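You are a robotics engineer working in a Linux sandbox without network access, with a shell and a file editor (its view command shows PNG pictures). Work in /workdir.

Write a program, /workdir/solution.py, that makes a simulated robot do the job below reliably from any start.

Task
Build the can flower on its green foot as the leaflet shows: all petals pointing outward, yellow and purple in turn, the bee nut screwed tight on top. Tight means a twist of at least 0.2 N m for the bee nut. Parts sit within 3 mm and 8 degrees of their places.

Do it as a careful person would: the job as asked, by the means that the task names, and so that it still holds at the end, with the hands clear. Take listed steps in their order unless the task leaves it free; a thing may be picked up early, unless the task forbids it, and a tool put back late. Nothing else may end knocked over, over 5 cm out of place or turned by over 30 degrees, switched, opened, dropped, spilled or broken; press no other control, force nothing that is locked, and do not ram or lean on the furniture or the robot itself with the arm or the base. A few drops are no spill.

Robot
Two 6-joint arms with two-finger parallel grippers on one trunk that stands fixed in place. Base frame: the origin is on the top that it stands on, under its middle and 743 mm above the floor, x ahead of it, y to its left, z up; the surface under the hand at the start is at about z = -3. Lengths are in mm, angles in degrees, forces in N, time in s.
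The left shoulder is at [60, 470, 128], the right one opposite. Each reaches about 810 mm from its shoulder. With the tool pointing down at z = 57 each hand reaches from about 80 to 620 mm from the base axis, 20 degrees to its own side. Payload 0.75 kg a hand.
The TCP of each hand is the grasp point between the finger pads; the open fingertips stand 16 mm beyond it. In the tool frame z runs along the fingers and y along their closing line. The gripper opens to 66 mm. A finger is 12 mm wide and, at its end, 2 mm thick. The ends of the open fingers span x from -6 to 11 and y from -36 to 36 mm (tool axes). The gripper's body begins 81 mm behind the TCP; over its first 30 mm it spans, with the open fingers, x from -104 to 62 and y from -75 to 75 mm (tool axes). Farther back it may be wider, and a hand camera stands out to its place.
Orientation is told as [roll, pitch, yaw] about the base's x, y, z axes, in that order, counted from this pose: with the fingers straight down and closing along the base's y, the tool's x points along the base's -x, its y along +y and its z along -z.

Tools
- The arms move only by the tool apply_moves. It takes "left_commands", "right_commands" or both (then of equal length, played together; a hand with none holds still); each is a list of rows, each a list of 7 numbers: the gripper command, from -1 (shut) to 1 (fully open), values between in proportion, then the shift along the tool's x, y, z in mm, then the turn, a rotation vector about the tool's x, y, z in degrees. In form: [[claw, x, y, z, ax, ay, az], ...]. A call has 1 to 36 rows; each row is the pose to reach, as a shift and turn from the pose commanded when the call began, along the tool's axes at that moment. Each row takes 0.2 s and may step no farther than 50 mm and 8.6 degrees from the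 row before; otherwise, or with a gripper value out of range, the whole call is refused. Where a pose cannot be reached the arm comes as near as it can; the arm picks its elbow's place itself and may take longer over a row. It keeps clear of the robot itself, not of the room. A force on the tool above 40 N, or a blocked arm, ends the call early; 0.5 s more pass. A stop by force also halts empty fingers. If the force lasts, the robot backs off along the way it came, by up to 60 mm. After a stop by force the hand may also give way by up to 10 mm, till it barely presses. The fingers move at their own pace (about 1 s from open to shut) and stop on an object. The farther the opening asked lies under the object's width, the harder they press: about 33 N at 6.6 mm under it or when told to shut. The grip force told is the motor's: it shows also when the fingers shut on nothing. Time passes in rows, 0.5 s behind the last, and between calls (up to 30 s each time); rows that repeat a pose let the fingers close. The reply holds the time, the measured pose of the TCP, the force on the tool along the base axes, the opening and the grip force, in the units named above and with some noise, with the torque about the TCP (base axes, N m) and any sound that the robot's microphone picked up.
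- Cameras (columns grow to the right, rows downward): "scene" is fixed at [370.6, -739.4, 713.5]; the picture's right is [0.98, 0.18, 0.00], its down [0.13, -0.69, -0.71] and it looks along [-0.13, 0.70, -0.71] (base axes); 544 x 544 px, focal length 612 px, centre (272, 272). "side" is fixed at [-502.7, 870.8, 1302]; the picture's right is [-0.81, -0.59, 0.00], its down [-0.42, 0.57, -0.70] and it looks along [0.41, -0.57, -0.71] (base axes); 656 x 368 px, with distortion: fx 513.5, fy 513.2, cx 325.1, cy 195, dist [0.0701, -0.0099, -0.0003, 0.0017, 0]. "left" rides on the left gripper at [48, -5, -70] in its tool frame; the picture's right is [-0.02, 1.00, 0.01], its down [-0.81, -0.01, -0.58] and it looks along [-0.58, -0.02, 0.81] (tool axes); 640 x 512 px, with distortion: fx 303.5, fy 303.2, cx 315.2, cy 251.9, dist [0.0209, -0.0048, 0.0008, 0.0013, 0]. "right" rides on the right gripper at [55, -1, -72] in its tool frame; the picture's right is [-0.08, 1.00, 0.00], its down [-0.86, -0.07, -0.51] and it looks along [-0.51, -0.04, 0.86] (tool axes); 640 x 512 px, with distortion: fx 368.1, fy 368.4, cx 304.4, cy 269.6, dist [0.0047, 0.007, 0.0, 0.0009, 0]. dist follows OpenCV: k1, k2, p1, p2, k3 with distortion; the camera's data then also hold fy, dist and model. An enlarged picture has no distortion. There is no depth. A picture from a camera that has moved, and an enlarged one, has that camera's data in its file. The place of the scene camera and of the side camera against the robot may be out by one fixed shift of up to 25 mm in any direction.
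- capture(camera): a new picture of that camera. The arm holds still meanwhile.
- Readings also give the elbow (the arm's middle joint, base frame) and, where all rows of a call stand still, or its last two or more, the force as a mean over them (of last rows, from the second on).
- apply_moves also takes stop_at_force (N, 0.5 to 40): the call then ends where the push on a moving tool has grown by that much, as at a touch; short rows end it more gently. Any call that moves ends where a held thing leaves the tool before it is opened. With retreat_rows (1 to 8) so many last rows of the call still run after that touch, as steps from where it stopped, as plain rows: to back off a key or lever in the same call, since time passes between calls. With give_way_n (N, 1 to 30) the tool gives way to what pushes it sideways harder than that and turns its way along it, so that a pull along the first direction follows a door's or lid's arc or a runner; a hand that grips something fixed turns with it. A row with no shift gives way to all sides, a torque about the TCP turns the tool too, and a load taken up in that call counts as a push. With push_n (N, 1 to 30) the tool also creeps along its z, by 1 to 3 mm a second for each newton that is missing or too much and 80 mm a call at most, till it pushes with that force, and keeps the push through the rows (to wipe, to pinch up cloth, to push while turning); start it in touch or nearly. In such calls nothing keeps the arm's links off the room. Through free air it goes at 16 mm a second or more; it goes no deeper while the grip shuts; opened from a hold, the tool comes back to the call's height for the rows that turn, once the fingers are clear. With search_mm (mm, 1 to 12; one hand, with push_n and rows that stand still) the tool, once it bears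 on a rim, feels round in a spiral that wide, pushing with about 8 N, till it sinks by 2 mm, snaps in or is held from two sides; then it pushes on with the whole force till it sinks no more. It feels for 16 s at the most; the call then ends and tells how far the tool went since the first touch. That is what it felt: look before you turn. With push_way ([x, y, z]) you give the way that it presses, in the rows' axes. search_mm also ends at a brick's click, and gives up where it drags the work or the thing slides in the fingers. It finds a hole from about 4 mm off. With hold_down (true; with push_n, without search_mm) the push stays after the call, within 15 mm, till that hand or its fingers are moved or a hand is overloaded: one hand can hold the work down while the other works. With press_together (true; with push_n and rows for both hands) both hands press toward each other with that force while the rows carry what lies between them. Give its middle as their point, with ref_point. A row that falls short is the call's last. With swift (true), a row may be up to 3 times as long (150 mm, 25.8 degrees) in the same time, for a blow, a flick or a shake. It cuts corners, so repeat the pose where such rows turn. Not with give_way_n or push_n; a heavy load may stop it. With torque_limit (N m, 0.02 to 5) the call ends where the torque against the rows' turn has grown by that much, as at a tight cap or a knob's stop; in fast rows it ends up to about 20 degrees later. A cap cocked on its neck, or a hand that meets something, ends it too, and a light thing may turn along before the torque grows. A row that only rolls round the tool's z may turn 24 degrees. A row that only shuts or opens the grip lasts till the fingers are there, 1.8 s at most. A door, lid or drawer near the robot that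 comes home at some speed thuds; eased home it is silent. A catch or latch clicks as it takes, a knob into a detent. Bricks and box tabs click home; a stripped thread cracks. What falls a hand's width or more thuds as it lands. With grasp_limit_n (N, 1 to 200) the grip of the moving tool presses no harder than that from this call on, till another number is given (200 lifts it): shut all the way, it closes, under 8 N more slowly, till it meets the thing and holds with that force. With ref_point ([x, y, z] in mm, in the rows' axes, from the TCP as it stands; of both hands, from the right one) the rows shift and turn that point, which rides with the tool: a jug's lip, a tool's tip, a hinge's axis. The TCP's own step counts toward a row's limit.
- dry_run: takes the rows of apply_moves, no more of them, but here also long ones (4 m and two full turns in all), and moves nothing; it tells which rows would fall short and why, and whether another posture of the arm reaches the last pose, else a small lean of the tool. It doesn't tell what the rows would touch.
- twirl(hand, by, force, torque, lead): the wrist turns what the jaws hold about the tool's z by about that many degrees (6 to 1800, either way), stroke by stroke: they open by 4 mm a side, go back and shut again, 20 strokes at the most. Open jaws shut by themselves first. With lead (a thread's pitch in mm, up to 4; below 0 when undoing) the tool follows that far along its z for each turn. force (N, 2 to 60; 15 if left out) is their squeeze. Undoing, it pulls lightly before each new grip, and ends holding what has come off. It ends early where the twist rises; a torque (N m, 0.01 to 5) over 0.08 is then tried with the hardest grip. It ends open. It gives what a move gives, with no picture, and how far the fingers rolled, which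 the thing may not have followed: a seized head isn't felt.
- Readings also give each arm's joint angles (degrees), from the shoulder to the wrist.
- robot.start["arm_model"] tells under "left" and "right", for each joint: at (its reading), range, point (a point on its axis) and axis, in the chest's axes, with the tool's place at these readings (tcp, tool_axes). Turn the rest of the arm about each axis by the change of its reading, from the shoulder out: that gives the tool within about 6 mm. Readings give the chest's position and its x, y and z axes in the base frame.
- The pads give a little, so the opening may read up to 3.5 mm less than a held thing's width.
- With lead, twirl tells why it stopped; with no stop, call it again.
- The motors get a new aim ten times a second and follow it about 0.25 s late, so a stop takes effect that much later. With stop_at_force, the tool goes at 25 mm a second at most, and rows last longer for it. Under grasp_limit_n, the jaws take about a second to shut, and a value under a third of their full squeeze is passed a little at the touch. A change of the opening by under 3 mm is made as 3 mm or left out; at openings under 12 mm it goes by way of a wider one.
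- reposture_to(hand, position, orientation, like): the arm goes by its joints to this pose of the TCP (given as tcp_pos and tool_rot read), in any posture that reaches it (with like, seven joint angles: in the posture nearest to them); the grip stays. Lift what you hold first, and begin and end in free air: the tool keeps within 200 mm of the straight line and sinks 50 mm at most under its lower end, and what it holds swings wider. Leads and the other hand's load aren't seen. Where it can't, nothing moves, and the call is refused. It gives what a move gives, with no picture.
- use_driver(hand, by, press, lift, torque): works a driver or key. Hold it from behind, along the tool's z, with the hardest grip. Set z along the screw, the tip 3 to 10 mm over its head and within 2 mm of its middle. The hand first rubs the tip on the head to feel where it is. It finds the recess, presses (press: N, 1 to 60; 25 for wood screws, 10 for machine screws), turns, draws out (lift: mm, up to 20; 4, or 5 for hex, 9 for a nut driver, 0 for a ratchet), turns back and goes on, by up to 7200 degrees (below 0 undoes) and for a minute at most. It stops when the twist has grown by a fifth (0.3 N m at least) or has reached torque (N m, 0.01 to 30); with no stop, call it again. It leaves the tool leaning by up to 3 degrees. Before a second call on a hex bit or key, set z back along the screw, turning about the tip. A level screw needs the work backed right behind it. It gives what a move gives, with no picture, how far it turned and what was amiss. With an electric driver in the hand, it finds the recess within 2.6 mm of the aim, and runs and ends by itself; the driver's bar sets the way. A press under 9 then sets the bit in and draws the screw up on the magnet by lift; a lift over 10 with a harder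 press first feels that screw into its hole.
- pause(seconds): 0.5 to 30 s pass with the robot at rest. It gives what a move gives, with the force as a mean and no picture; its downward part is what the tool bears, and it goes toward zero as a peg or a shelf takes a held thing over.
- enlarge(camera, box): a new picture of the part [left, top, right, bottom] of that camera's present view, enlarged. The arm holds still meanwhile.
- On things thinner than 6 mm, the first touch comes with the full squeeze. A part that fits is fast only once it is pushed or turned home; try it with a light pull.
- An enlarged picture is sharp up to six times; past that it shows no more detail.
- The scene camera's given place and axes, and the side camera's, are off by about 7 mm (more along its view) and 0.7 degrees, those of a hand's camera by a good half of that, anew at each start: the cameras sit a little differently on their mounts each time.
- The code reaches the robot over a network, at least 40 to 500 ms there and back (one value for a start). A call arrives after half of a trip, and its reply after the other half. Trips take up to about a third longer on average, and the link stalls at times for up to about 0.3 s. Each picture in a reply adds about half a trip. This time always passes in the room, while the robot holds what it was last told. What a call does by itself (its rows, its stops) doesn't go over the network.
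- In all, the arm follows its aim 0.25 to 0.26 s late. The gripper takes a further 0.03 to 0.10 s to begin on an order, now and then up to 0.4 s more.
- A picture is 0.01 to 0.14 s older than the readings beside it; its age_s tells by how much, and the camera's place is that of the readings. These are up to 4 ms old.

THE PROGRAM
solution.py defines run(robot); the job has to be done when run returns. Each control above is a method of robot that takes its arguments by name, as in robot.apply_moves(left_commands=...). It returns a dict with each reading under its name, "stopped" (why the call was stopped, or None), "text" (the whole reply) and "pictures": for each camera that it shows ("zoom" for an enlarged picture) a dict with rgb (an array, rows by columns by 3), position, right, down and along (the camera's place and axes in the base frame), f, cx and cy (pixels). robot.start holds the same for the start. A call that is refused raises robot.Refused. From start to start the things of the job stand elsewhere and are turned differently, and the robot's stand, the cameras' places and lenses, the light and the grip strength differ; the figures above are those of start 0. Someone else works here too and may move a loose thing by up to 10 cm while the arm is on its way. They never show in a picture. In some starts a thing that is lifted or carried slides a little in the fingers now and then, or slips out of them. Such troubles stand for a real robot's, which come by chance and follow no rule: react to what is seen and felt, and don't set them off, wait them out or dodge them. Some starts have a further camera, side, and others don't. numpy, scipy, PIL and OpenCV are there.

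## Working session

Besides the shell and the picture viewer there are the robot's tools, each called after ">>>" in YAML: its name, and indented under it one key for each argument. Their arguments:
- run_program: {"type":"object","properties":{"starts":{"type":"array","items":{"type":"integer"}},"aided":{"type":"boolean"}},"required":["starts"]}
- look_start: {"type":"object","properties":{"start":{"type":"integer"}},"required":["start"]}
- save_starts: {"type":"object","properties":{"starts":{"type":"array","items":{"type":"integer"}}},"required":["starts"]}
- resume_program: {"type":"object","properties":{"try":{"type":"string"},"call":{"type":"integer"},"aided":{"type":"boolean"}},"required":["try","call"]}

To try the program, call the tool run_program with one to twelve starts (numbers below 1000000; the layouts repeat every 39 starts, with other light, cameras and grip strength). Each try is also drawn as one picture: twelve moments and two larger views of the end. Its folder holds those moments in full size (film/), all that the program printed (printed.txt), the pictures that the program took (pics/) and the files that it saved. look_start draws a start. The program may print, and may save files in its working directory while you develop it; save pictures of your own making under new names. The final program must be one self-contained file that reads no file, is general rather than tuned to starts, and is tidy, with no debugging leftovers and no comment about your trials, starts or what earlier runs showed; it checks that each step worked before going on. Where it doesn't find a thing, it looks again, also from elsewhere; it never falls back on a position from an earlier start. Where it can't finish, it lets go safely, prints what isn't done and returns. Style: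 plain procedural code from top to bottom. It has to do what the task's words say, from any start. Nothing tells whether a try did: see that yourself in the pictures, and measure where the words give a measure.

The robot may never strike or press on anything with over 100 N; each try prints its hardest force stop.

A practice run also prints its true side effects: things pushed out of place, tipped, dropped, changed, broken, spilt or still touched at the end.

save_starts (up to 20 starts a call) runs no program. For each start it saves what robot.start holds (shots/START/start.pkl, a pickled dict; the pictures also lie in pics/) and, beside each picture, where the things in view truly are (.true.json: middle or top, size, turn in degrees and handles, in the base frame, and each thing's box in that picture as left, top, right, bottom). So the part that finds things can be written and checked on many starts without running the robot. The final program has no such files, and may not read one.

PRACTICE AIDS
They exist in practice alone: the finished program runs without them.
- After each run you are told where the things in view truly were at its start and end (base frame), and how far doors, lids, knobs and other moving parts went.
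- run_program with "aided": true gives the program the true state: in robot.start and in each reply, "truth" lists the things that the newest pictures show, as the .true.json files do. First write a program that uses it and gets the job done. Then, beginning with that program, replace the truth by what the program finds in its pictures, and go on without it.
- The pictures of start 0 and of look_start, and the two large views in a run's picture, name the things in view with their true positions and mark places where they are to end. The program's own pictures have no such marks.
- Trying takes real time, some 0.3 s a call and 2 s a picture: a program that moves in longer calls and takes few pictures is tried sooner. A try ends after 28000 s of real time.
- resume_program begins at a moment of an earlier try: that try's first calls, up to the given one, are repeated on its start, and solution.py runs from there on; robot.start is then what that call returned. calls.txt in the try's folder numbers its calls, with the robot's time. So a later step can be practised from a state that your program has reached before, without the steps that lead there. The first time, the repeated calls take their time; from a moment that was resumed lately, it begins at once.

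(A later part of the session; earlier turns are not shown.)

>>> run_program:
  starts: [29,1,0,22]

```text
start 29: the program crashed; ended at 106 s after 171 calls; force stops 0; side effects: none; picture: runs/035_start29/film.png
truly, at the start (base frame, mm): flower foot middle [378.0, 0.0, 68.0], turned 170.0 degrees; long stem bead middle [422.0, 68.0, 7.0], turned 114.0 degrees; pair of leaves middle [477.0, -63.0, 2.0], turned -93.0 degrees; long stem bead middle [265.0, 21.0, 7.0], turned -67.0 degrees; large slotted disc middle [341.0, 101.0, 7.0], turned -3.0 degrees; spacer bead middle [246.0, -14.0, 3.0], turned 162.0 degrees; small slotted disc middle [277.0, -154.0, 7.0], turned -157.0 degrees; domed bead middle [519.0, -314.0, 2.0], turned 78.0 degrees; large petal middle [159.0, -139.0, -1.0], turned -92.0 degrees; large petal middle [377.0, -321.0, 15.0], turned -95.0 degrees; large petal middle [199.0, -398.0, -1.0], turned -121.0 degrees; large petal middle [109.0, -255.0, -1.0], turned 140.0 degrees; large petal middle [358.0, -123.0, -1.0], turned -161.0 degrees; large petal middle [451.0, -199.0, -1.0], turned 95.0 degrees; small petal middle [149.0, -36.0, 7.0], turned 64.0 degrees; small petal middle [188.0, 241.0, 7.0], turned -7.0 degrees
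truly, at the end (base frame, mm): flower foot middle [378.0, 0.0, 68.0], turned 170.0 degrees; long stem bead middle [422.0, 68.0, 7.0], turned 114.0 degrees; pair of leaves middle [477.0, -63.0, 2.0], turned -93.0 degrees; long stem bead middle [265.0, 21.0, 7.0], turned -67.0 degrees; large slotted disc middle [341.0, 101.0, 7.0], turned -3.0 degrees; spacer bead middle [246.0, -14.0, 3.0], turned 162.0 degrees; small slotted disc middle [277.0, -154.0, 7.0], turned -157.0 degrees; domed bead middle [519.0, -314.0, 2.0], turned 78.0 degrees; large petal middle [159.0, -139.0, -1.0], turned -92.0 degrees; large petal middle [377.0, -321.0, 15.0], turned -95.0 degrees; large petal middle [199.0, -398.0, -1.0], turned -121.0 degrees; large petal middle [109.0, -255.0, -1.0], turned 140.0 degrees; large petal middle [358.0, -123.0, -1.0], turned -161.0 degrees; large petal middle [451.0, -199.0, -1.0], turned 95.0 degrees; small petal middle [149.0, -36.0, 7.0], turned 64.0 degrees; small petal middle [188.0, 241.0, 7.0], turned -7.0 degrees
Traceback (most recent call last):
  File "solution.py", line 2461, in run
    try: _run(robot)
         ~~~~^^^^^^^
  File "solution.py", line 2322, in run
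    build_flower()
    ~~~~~~~~~~~~^^
  File "solution.py", line 2459, in build_flower
    dbg(WORLD['calibration'],wanted(),[ARMS[h]['finger_score'] for h in HANDS],round(time.time()-T0),round(time.process_time())); _bf0()
    ~~~^^^^^^^^^^^^^^^^^^^^^^^^^^^^^^^^^^^^^^^^^^^^^^^^^^^^^^^^^^^^^^^^^^^^^^^^^^^^^^^^^^^^^^^^^^^^^^^^^^^^^^^^^^^^^^^^^^^^^^^^^
  File "solution.py", line 2333, in dbg
    def dbg(*a): print('[%d %.0fs p%d]' % (COUNT['calls'], LINK['last']['t'], COUNT['pics'] - 1), *a, file=DBG)
                 ~~~~~^^^^^^^^^^^^^^^^^^^^^^^^^^^^^^^^^^^^^^^^^^^^^^^^^^^^^^^^^^^^^^^^^^^^^^^^^^^^^^^^^^^^^^^^^
TypeError: print() got an unexpected keyword argument 'file'

During handling of the above exception, another exception occurred:

Traceback (most recent call last):
  File "solution.py", line 2463, in run
    finally: finish()
             ~~~~~~^^
  File "solution.py", line 2449, in finish
    checkpoint(); save_log(); dbg('END', kinds_due()[:1], len(kinds_due()), [p['twist'] for p in WORLD['parts'] if p['kind'] == 'bee']); print(COUNT, round(time.time() - T0), round(time.process_time()))
                              ~~~^^^^^^^^^^^^^^^^^^^^^^^^^^^^^^^^^^^^^^^^^^^^^^^^^^^^^^^^^^^^^^^^^^^^^^^^^^^^^^^^^^^^^^^^^^^^^^^^^^^^^^
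  File "solution.py", line 2333, in dbg
    def dbg(*a): print('[%d %.0fs p%d]' % (COUNT['calls'], LINK['last']['t'], COUNT['pics'] - 1), *a, file=DBG)
                 ~~~~~^^^^^^^^^^^^^^^^^^^^^^^^^^^^^^^^^^^^^^^^^^^^^^^^^^^^^^^^^^^^^^^^^^^^^^^^^^^^^^^^^^^^^^^^^
TypeError: print() got an unexpected keyword argument 'file'

start 1: the program crashed; ended at 95 s after 182 calls; force stops 0; side effects: none; picture: runs/035_start1/film.png
truly, at the start (base frame, mm): flower foot middle [383.0, 240.0, 73.0], turned -94.0 degrees; long stem bead middle [190.0, -42.0, 10.0], turned 39.0 degrees; pair of leaves middle [338.0, 381.0, 5.0], turned -178.0 degrees; long stem bead middle [401.0, 143.0, 10.0], turned -24.0 degrees; large slotted disc middle [282.0, 61.0, 10.0], turned 6.0 degrees; spacer bead middle [233.0, 445.0, 6.0], turned 99.0 degrees; small slotted disc middle [139.0, 231.0, 10.0], turned 94.0 degrees; domed bead middle [499.0, 371.0, 5.0], turned -84.0 degrees; large petal middle [223.0, -149.0, 1.0], turned -68.0 degrees; large petal middle [259.0, 235.0, 1.0], turned 53.0 degrees; large petal middle [86.0, 66.0, 1.0], turned -32.0 degrees; large petal middle [489.0, -116.0, 1.0], turned 12.0 degrees; large petal middle [384.0, 33.0, 1.0], turned 45.0 degrees; large petal middle [362.0, -95.0, 1.0], turned -5.0 degrees; small petal middle [270.0, 517.0, 9.0], turned 102.0 degrees; small petal middle [405.0, 570.0, 9.0], turned 48.0 degrees
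truly, at the end (base frame, mm): flower foot middle [383.0, 240.0, 73.0], turned -94.0 degrees; long stem bead middle [190.0, -42.0, 10.0], turned 39.0 degrees; pair of leaves middle [338.0, 381.0, 5.0], turned -178.0 degrees; long stem bead middle [401.0, 143.0, 10.0], turned -24.0 degrees; large slotted disc middle [282.0, 61.0, 10.0], turned 6.0 degrees; spacer bead middle [233.0, 445.0, 6.0], turned 99.0 degrees; small slotted disc middle [139.0, 231.0, 10.0], turned 94.0 degrees; domed bead middle [499.0, 371.0, 5.0], turned -84.0 degrees; large petal middle [223.0, -149.0, 1.0], turned -68.0 degrees; large petal middle [259.0, 235.0, 1.0], turned 53.0 degrees; large petal middle [86.0, 66.0, 1.0], turned -32.0 degrees; large petal middle [489.0, -116.0, 1.0], turned 12.0 degrees; large petal middle [384.0, 33.0, 1.0], turned 45.0 degrees; large petal middle [362.0, -95.0, 1.0], turned -5.0 degrees; small petal middle [270.0, 517.0, 9.0], turned 102.0 degrees; small petal middle [405.0, 570.0, 9.0], turned 48.0 degrees
Traceback (most recent call last):
  File "solution.py", line 2461, in run
    try: _run(robot)
         ~~~~^^^^^^^
  File "solution.py", line 2322, in run
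    build_flower()
    ~~~~~~~~~~~~^^
  File "solution.py", line 2459, in build_flower
    dbg(WORLD['calibration'],wanted(),[ARMS[h]['finger_score'] for h in HANDS],round(time.time()-T0),round(time.process_time())); _bf0()
    ~~~^^^^^^^^^^^^^^^^^^^^^^^^^^^^^^^^^^^^^^^^^^^^^^^^^^^^^^^^^^^^^^^^^^^^^^^^^^^^^^^^^^^^^^^^^^^^^^^^^^^^^^^^^^^^^^^^^^^^^^^^^
  File "solution.py", line 2333, in dbg
    def dbg(*a): print('[%d %.0fs p%d]' % (COUNT['calls'], LINK['last']['t'], COUNT['pics'] - 1), *a, file=DBG)
                 ~~~~~^^^^^^^^^^^^^^^^^^^^^^^^^^^^^^^^^^^^^^^^^^^^^^^^^^^^^^^^^^^^^^^^^^^^^^^^^^^^^^^^^^^^^^^^^
TypeError: print() got an unexpected keyword argument 'file'

During handling of the above exception, another exception occurred:

Traceback (most recent call last):
  File "solution.py", line 2463, in run
    finally: finish()
             ~~~~~~^^
  File "solution.py", line 2449, in finish
    checkpoint(); save_log(); dbg('END', kinds_due()[:1], len(kinds_due()), [p['twist'] for p in WORLD['parts'] if p['kind'] == 'bee']); print(COUNT, round(time.time() - T0), round(time.process_time()))
                              ~~~^^^^^^^^^^^^^^^^^^^^^^^^^^^^^^^^^^^^^^^^^^^^^^^^^^^^^^^^^^^^^^^^^^^^^^^^^^^^^^^^^^^^^^^^^^^^^^^^^^^^^^
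  File "solution.py", line 2333, in dbg
    def dbg(*a): print('[%d %.0fs p%d]' % (COUNT['calls'], LINK['last']['t'], COUNT['pics'] - 1), *a, file=DBG)
                 ~~~~~^^^^^^^^^^^^^^^^^^^^^^^^^^^^^^^^^^^^^^^^^^^^^^^^^^^^^^^^^^^^^^^^^^^^^^^^^^^^^^^^^^^^^^^^^
TypeError: print() got an unexpected keyword argument 'file'

start 0: the program crashed; ended at 112 s after 181 calls; force stops 0; side effects: none; picture: runs/035_start0/film.png
truly, at the start (base frame, mm): flower foot middle [148.0, 49.0, 71.0], turned 98.0 degrees; long stem bead middle [232.0, 20.0, 8.0], turned -172.0 degrees; pair of leaves middle [407.0, -26.0, 3.0], turned 6.0 degrees; long stem bead middle [178.0, 148.0, 8.0], turned 109.0 degrees; large slotted disc middle [338.0, -226.0, 8.0], turned -75.0 degrees; spacer bead middle [240.0, -131.0, 4.0], turned -59.0 degrees; small slotted disc middle [414.0, 65.0, 8.0], turned -76.0 degrees; domed bead middle [465.0, -366.0, 3.0], turned 26.0 degrees; large petal middle [342.0, -102.0, -1.0], turned -27.0 degrees; large petal middle [289.0, -3.0, -1.0], turned -7.0 degrees; large petal middle [198.0, -361.0, 7.0], turned 141.0 degrees; large petal middle [138.0, -101.0, -1.0], turned 26.0 degrees; large petal middle [109.0, -231.0, -1.0], turned 157.0 degrees; large petal middle [422.0, -216.0, -1.0], turned -163.0 degrees; small petal middle [417.0, 208.0, 7.0], turned -133.0 degrees; small petal middle [417.0, -122.0, 7.0], turned -94.0 degrees
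truly, at the end (base frame, mm): flower foot middle [148.0, 49.0, 71.0], turned 98.0 degrees; long stem bead middle [232.0, 20.0, 8.0], turned -172.0 degrees; pair of leaves middle [407.0, -26.0, 3.0], turned 6.0 degrees; long stem bead middle [178.0, 148.0, 8.0], turned 109.0 degrees; large slotted disc middle [338.0, -226.0, 8.0], turned -75.0 degrees; spacer bead middle [240.0, -131.0, 4.0], turned -59.0 degrees; small slotted disc middle [414.0, 65.0, 8.0], turned -76.0 degrees; domed bead middle [465.0, -366.0, 3.0], turned 26.0 degrees; large petal middle [342.0, -102.0, -1.0], turned -27.0 degrees; large petal middle [289.0, -3.0, -1.0], turned -7.0 degrees; large petal middle [198.0, -361.0, 7.0], turned 141.0 degrees; large petal middle [138.0, -101.0, -1.0], turned 26.0 degrees; large petal middle [109.0, -231.0, -1.0], turned 157.0 degrees; large petal middle [422.0, -216.0, -1.0], turned -163.0 degrees; small petal middle [417.0, 208.0, 7.0], turned -133.0 degrees; small petal middle [417.0, -122.0, 7.0], turned -94.0 degrees
Traceback (most recent call last):
  File "solution.py", line 2461, in run
    try: _run(robot)
         ~~~~^^^^^^^
  File "solution.py", line 2322, in run
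    build_flower()
    ~~~~~~~~~~~~^^
  File "solution.py", line 2459, in build_flower
    dbg(WORLD['calibration'],wanted(),[ARMS[h]['finger_score'] for h in HANDS],round(time.time()-T0),round(time.process_time())); _bf0()
    ~~~^^^^^^^^^^^^^^^^^^^^^^^^^^^^^^^^^^^^^^^^^^^^^^^^^^^^^^^^^^^^^^^^^^^^^^^^^^^^^^^^^^^^^^^^^^^^^^^^^^^^^^^^^^^^^^^^^^^^^^^^^
  File "solution.py", line 2333, in dbg
    def dbg(*a): print('[%d %.0fs p%d]' % (COUNT['calls'], LINK['last']['t'], COUNT['pics'] - 1), *a, file=DBG)
                 ~~~~~^^^^^^^^^^^^^^^^^^^^^^^^^^^^^^^^^^^^^^^^^^^^^^^^^^^^^^^^^^^^^^^^^^^^^^^^^^^^^^^^^^^^^^^^^
TypeError: print() got an unexpected keyword argument 'file'

During handling of the above exception, another exception occurred:

Traceback (most recent call last):
  File "solution.py", line 2463, in run
    finally: finish()
             ~~~~~~^^
  File "solution.py", line 2449, in finish
    checkpoint(); save_log(); dbg('END', kinds_due()[:1], len(kinds_due()), [p['twist'] for p in WORLD['parts'] if p['kind'] == 'bee']); print(COUNT, round(time.time() - T0), round(time.process_time()))
                              ~~~^^^^^^^^^^^^^^^^^^^^^^^^^^^^^^^^^^^^^^^^^^^^^^^^^^^^^^^^^^^^^^^^^^^^^^^^^^^^^^^^^^^^^^^^^^^^^^^^^^^^^^
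  File "solution.py", line 2333, in dbg
    def dbg(*a): print('[%d %.0fs p%d]' % (COUNT['calls'], LINK['last']['t'], COUNT['pics'] - 1), *a, file=DBG)
                 ~~~~~^^^^^^^^^^^^^^^^^^^^^^^^^^^^^^^^^^^^^^^^^^^^^^^^^^^^^^^^^^^^^^^^^^^^^^^^^^^^^^^^^^^^^^^^^
TypeError: print() got an unexpected keyword argument 'file'

start 22: the program crashed; ended at 122 s after 176 calls; force stops 0; side effects: none; picture: runs/035_start22/film.png
truly, at the start (base frame, mm): flower foot middle [348.0, 81.0, 72.0], turned 180.0 degrees; long stem bead middle [177.0, 193.0, 9.0], turned 70.0 degrees; pair of leaves middle [431.0, 27.0, 4.0], turned -102.0 degrees; long stem bead middle [222.0, 236.0, 9.0], turned -11.0 degrees; large slotted disc middle [403.0, 206.0, 9.0], turned -129.0 degrees; spacer bead middle [320.0, 349.0, 5.0], turned -154.0 degrees; small slotted disc middle [350.0, -85.0, 9.0], turned -140.0 degrees; domed bead middle [454.0, -87.0, 4.0], turned -46.0 degrees; large petal middle [249.0, 11.0, 0.0], turned 81.0 degrees; large petal middle [340.0, -288.0, 12.0], turned -52.0 degrees; large petal middle [141.0, 26.0, 0.0], turned 90.0 degrees; large petal middle [139.0, -241.0, 0.0], turned -149.0 degrees; large petal middle [228.0, -287.0, 8.0], turned -164.0 degrees; large petal middle [133.0, -118.0, 0.0], turned -153.0 degrees; small petal middle [80.0, 167.0, 9.0], turned -32.0 degrees; small petal middle [529.0, 355.0, 9.0], turned -8.0 degrees
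truly, at the end (base frame, mm): flower foot middle [348.0, 81.0, 72.0], turned 180.0 degrees; long stem bead middle [177.0, 193.0, 9.0], turned 70.0 degrees; pair of leaves middle [431.0, 27.0, 4.0], turned -102.0 degrees; long stem bead middle [222.0, 236.0, 9.0], turned -11.0 degrees; large slotted disc middle [403.0, 206.0, 9.0], turned -129.0 degrees; spacer bead middle [320.0, 349.0, 5.0], turned -154.0 degrees; small slotted disc middle [350.0, -85.0, 9.0], turned -140.0 degrees; domed bead middle [454.0, -87.0, 4.0], turned -46.0 degrees; large petal middle [249.0, 11.0, 0.0], turned 81.0 degrees; large petal middle [340.0, -288.0, 12.0], turned -52.0 degrees; large petal middle [141.0, 26.0, 0.0], turned 90.0 degrees; large petal middle [139.0, -241.0, 0.0], turned -149.0 degrees; large petal middle [228.0, -287.0, 8.0], turned -164.0 degrees; large petal middle [133.0, -118.0, 0.0], turned -153.0 degrees; small petal middle [80.0, 167.0, 9.0], turned -32.0 degrees; small petal middle [529.0, 355.0, 9.0], turned -8.0 degrees
Traceback (most recent call last):
  File "solution.py", line 2461, in run
    try: _run(robot)
         ~~~~^^^^^^^
  File "solution.py", line 2322, in run
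    build_flower()
    ~~~~~~~~~~~~^^
  File "solution.py", line 2459, in build_flower
    dbg(WORLD['calibration'],wanted(),[ARMS[h]['finger_score'] for h in HANDS],round(time.time()-T0),round(time.process_time())); _bf0()
    ~~~^^^^^^^^^^^^^^^^^^^^^^^^^^^^^^^^^^^^^^^^^^^^^^^^^^^^^^^^^^^^^^^^^^^^^^^^^^^^^^^^^^^^^^^^^^^^^^^^^^^^^^^^^^^^^^^^^^^^^^^^^
  File "solution.py", line 2333, in dbg
    def dbg(*a): print('[%d %.0fs p%d]' % (COUNT['calls'], LINK['last']['t'], COUNT['pics'] - 1), *a, file=DBG)
                 ~~~~~^^^^^^^^^^^^^^^^^^^^^^^^^^^^^^^^^^^^^^^^^^^^^^^^^^^^^^^^^^^^^^^^^^^^^^^^^^^^^^^^^^^^^^^^^
TypeError: print() got an unexpected keyword argument 'file'

During handling of the above exception, another exception occurred:

Traceback (most recent call last):
  File "solution.py", line 2463, in run
    finally: finish()
             ~~~~~~^^
  File "solution.py", line 2449, in finish
    checkpoint(); save_log(); dbg('END', kinds_due()[:1], len(kinds_due()), [p['twist'] for p in WORLD['parts'] if p['kind'] == 'bee']); print(COUNT, round(time.time() - T0), round(time.process_time()))
                              ~~~^^^^^^^^^^^^^^^^^^^^^^^^^^^^^^^^^^^^^^^^^^^^^^^^^^^^^^^^^^^^^^^^^^^^^^^^^^^^^^^^^^^^^^^^^^^^^^^^^^^^^^
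  File "solution.py", line 2333, in dbg
    def dbg(*a): print('[%d %.0fs p%d]' % (COUNT['calls'], LINK['last']['t'], COUNT['pics'] - 1), *a, file=DBG)
                 ~~~~~^^^^^^^^^^^^^^^^^^^^^^^^^^^^^^^^^^^^^^^^^^^^^^^^^^^^^^^^^^^^^^^^^^^^^^^^^^^^^^^^^^^^^^^^^
TypeError: print() got an unexpected keyword argument 'file'
```

```bash
cd /workdir && ls dev src && cat dev/hooks.py dev/full.py dev/use.sh dev/lg.sh dev/build.sh
```

```text
dev:
__pycache__
a1.py
a2.py
a3.py
a4.py
a5.py
b1.py
b2.py
b3.py
b4.py
b5.py
b6.py
b7.py
b8.py
b9.py
build.sh
c1.py
c2.py
c3.py
cal1.pkl
d1.py
d10.py
d2.py
d3.py
d4.py
d5.py
d6.py
d7.py
d8.py
d9.py
disc7.pkl
e1.py
e10.py
e11.py
e12.py
e13.py
e14.py
e15.py
e2.py
e3.py
e4.py
e5.py
e6.py
e7.py
e8.py
e9.py
ed.py
f1.py
f2.py
f3.py
f4.py
f5.py
f6.py
fit0.py
full.py
g1.py
g2.py
g3.py
g4.py
g5.py
h1.py
h2.py
h3.py
hooks.py
lg.sh
lib0.py
mont.py
obs11.pkl
off.py
picks.py
rect.py
scales.npy
truth.py
undef.py
use.sh

src:
00_head.py
10_arm.py
20_shapes.py
30_space.py
40_pictures.py
50_fitting.py
55_map.py
60_survey.py
65_looking.py
70_planning.py
80_handling.py
85_nut.py
90_job.py

# ======== development hooks
import pickle, time, os, sys
np.set_printoptions(precision=2, suppress=True, linewidth=200)
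LOG = []; COUNT = dict(calls=0, pics=0); T0 = time.time(); DBG = open('dbg.txt', 'w', buffering=1)
def dbg(*a): print('[%d %.0fs p%d]' % (COUNT['calls'], LINK['last']['t'], COUNT['pics'] - 1), *a, file=DBG)
_call = call
def _strip(r):
    d = {a: b for a, b in r.items() if a != 'pictures'}
    if r.get('pictures'): d['pictures'] = {c: {a: b for a, b in p.items() if a != 'rgb'} for c, p in r['pictures'].items()}
    return d
def call(name, **k):
    if not LOG: LOG.append(('start', None, _strip(LINK['robot'].start), {}))
    COUNT['calls'] += 1; r = _call(name, **k); d = _strip(r)
    if r.get('pictures'):
        COUNT['pics'] += 1; d['npic'] = COUNT['pics']; d['q'] = {h: read_joints(h) for h in HANDS}
    if 'truth' in r: LINK['truth'] = r['truth']
    if r.get('stopped'): dbg('STOPPED', name, r['stopped'])
    for line in r.get('text', '').split('\n'):
        if 'sound' in line or 'heard' in line: dbg('SOUND', line)
    LOG.append((name, k, d, {h: ARMS[h]['command'] for h in HANDS}))
    return r
def note(*a): NOTES.append((COUNT['pics'] - 1, pickle.dumps(a)))
NOTES = []
def save_log(): pickle.dump(LOG, open('log.pkl', 'wb')); pickle.dump(NOTES, open('notes.pkl', 'wb'))
def snap(light=False):
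    W = dict(WORLD)
    if light: W.update(fixed=None, parts=[dict(p, sightings=[{'hand': s['hand']} for s in p['sightings']]) for p in W['parts']], sightings=[{k: s[k] for k in ('hand', 'joints')} for s in W['sightings']], clutter=None)
    return W, ARMS
def checkpoint(): pickle.dump(snap(), open('state_%d.pkl' % COUNT['calls'], 'wb'))
_parts_in = parts_in
def parts_in(picture, outline, thorough=False):
    t = time.process_time(); r = _parts_in(picture, outline, thorough); note('parts_in', outline, thorough, r, snap(True))
    if WORLD['surveyed'] and r: dbg('    parts_in', outline.mean(0).round(), round(spread(outline)), [(s['kind'], s['colour'], '%.2f' % s['score']) for s in r], round(time.process_time() - t, 1))
    return r
def desc(m):
    if not m: return 'NONE'
    g=m['grasp']; return '%.1f %s az %.0f lean %.0f steps %d'%(m['cost'],m['hand'][0],wrap(bearing(g[:3,1])-90),np.degrees(np.arctan2(g[2,0],-g[2,2])),m['steps'])
def _wrap(name, after):
    f = globals()[name]
    def g(*a, **k):
        ctx = after(*a, **k); next(ctx)
        try: r = f(*a, **k)
        except Setback as e:
            try: ctx.send(e)
            except StopIteration: pass
            raise
        try: ctx.send(r)
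        except StopIteration: pass
        return r
    globals()[name] = g
FITS = []
def _bf(*a, **k):
    r = yield
    FITS.append(r)
_wrap('best_fit', _bf)
def _fits(): return [('%.2f/%.2f' % (s['score'], s['shown']) if s else None) for s in FITS]
def _idx(part): return [p is part for p in WORLD['parts']].index(True)
def _la(hand, part, *a, **k):
    FITS.clear(); b = part['pose']; before = pickle.dumps(snap(True)); r = yield
    dbg('  look_at', part['kind'], r, _fits(), (part['pose'] - b)[:3, 3].round(1), six_of(inv(b) @ part['pose'])[3:].round(1)); note('look_at', hand, _idx(part), list(FITS), pickle.loads(before))
_wrap('look_at', _la)
def _lh(hand, *a, **k):
    FITS.clear(); part = ARMS[hand]['load']; b = inv(part['grasp']); before = pickle.dumps(snap(True)); r = yield
    n = inv(part['grasp']); dbg('  in_hand', r, _fits(), 'gap', finger_gap(hand), (n - b)[:3, 3].round(1), rot_vector(n[:3, :3] @ b[:3, :3].T).round(1)); note('in_hand', hand, _idx(part), list(FITS), pickle.loads(before))
_wrap('look_in_hand', _lh)
def _co(part, move):
    if part['state'] == 'loose': checkpoint(); save_log()
    dbg('MOVE', part['kind'], part['colour'], part['state'], part['pose'][:3, 3].round(), 'tilt %.0f' % angle_between(part['pose'][:3, 2], UP), desc(move), move['place'].get('slot', '')); r = yield
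    pass
_wrap('carry_out', _co)
def _di(hand, goal, point, free=True):
    m = miss_of(hand, goal, point); r = yield
    dbg('    dip', '' if free else 'push', round(m[2], 1), miss_of(hand, goal, point).round(1))
_wrap('dip', _di)
def _se(hand, goal, point, across, *a, **k):
    c = COUNT['calls']; m = miss_of(hand, goal, point); r = yield
    dbg('    settle', r or across, COUNT['calls'] - c, m.round(1), miss_of(hand, goal, point).round(1) if COUNT['calls'] > c else '')
_wrap('settle', _se)
def _gl(hand, goal, step=12.0, rest=1, free=True, **k):
    r = yield
    if not free and rest: dbg('    push', miss_of(hand, goal, FINGERTIP).round(1), LINK['last'][hand + '_ft_force'])
_wrap('glide', _gl)
def restore(robot, f):
    W, A = pickle.load(open('/workdir/runs/' + f, 'rb')); LINK.update(robot=robot, last=robot.start); WORLD.update(W); ARMS.update(A); build_shapes(W['scale'])
def _ts():
    r = yield
    if isinstance(r, Setback): dbg('STEP-SETBACK', r)
_wrap('take_step', _ts)
for _n in ('search', 'set_aside', 'note_slip', 'find_flower'):
    def _w(*a, _n=_n, **k):
        c = COUNT['calls']; r = yield
        if COUNT['calls'] > c: dbg(_n.upper(), a[0], r, 'calls', COUNT['calls'] - c)
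    _wrap(_n, _w)
_search0 = search
def search(kind):
    if COUNT['pics'] > 520: raise RuntimeError('too many pictures')
    return _search0(kind)
def _ro(hand, start, angles, force, *a, **k):
    r = yield
    b = [p for p in WORLD['parts'] if p['kind'] == 'bee'][0]
    dbg('    screw', round(angles[-1]), 'T', r, miss_of(hand, start, FINGERTIP).round(1), 'Fz', LINK['last'][hand + '_ft_force'][2], 'gap', finger_gap(hand), 'rise %.1f' % b.get('rise', 0))
_wrap('screw', _ro)
def _ti(*a):
    checkpoint(); r = yield
_wrap('tighten', _ti)
import traceback
def attempt(step, *a):
    try: step(*a)
    except Setback as e:
        if step is not take_step: dbg('SETBACK', step.__name__, e)
    except (ValueError, IndexError, cv2.error): dbg('ERROR', traceback.format_exc())
for _n in ('inspect', 'confirm', 'screw_nut', 'give_up_search', 'look_on_flower'):
    def _w(*a, _n=_n, **k):
        c = COUNT['calls']
        if _n in ('inspect', 'screw_nut'): checkpoint(); dbg(_n.upper())
        r = yield
        if r: dbg(_n.upper(), r if not isinstance(r, list) else [(s['score'], s['pose'][:3, 3]) for s in r])
    _wrap(_n, _w)
_run = run
def finish():
    checkpoint(); save_log(); dbg('END', kinds_due()[:1], len(kinds_due()), [p['twist'] for p in WORLD['parts'] if p['kind'] == 'bee']); print(COUNT, round(time.time() - T0), round(time.process_time()))
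_take_step = take_step
def take_step():
    if time.time() - T0 > 4500: raise RuntimeError('too long')
    return _take_step()
_print = print
def print(*a): _print(*[x[:90] if isinstance(x, str) else x for x in a])
PATIENCE=16
_bf0=build_flower
def build_flower():
    dbg(WORLD['calibration'],wanted(),[ARMS[h]['finger_score'] for h in HANDS],round(time.time()-T0),round(time.process_time())); _bf0()
def run(robot):
    try: _run(robot)
    except RuntimeError as e: print(e)
    finally: finish()
#!/bin/bash
cd /workdir && dev/build.sh && cat main.py dev/hooks.py dev/$1.py > solution.py && python3 -m py_compile solution.py
#!/bin/bash
# usage: lg.sh run from to [grep -v pattern]
awk -v a=$2 -v b=$3 '{n=substr($1,2)+0; if(n>=a&&n<=b)print}' /workdir/runs/$1/dbg.txt | grep -Ev "${4:-XXXX}" | sed -E 's/ [0-9]+s p/ p/; s/-?0\. /0 /g; s/-?0\.\]/0]/g; s/ +/ /g; s/\[ /[/g; s/ \]/]/g; s/large petal/LP/g; s/small petal/SP/g; s/'"'"'//g; s/True/T/' | cut -c1-150
#!/bin/bash
cd /workdir && cat src/*.py > main.py && python3 -m py_compile main.py
```

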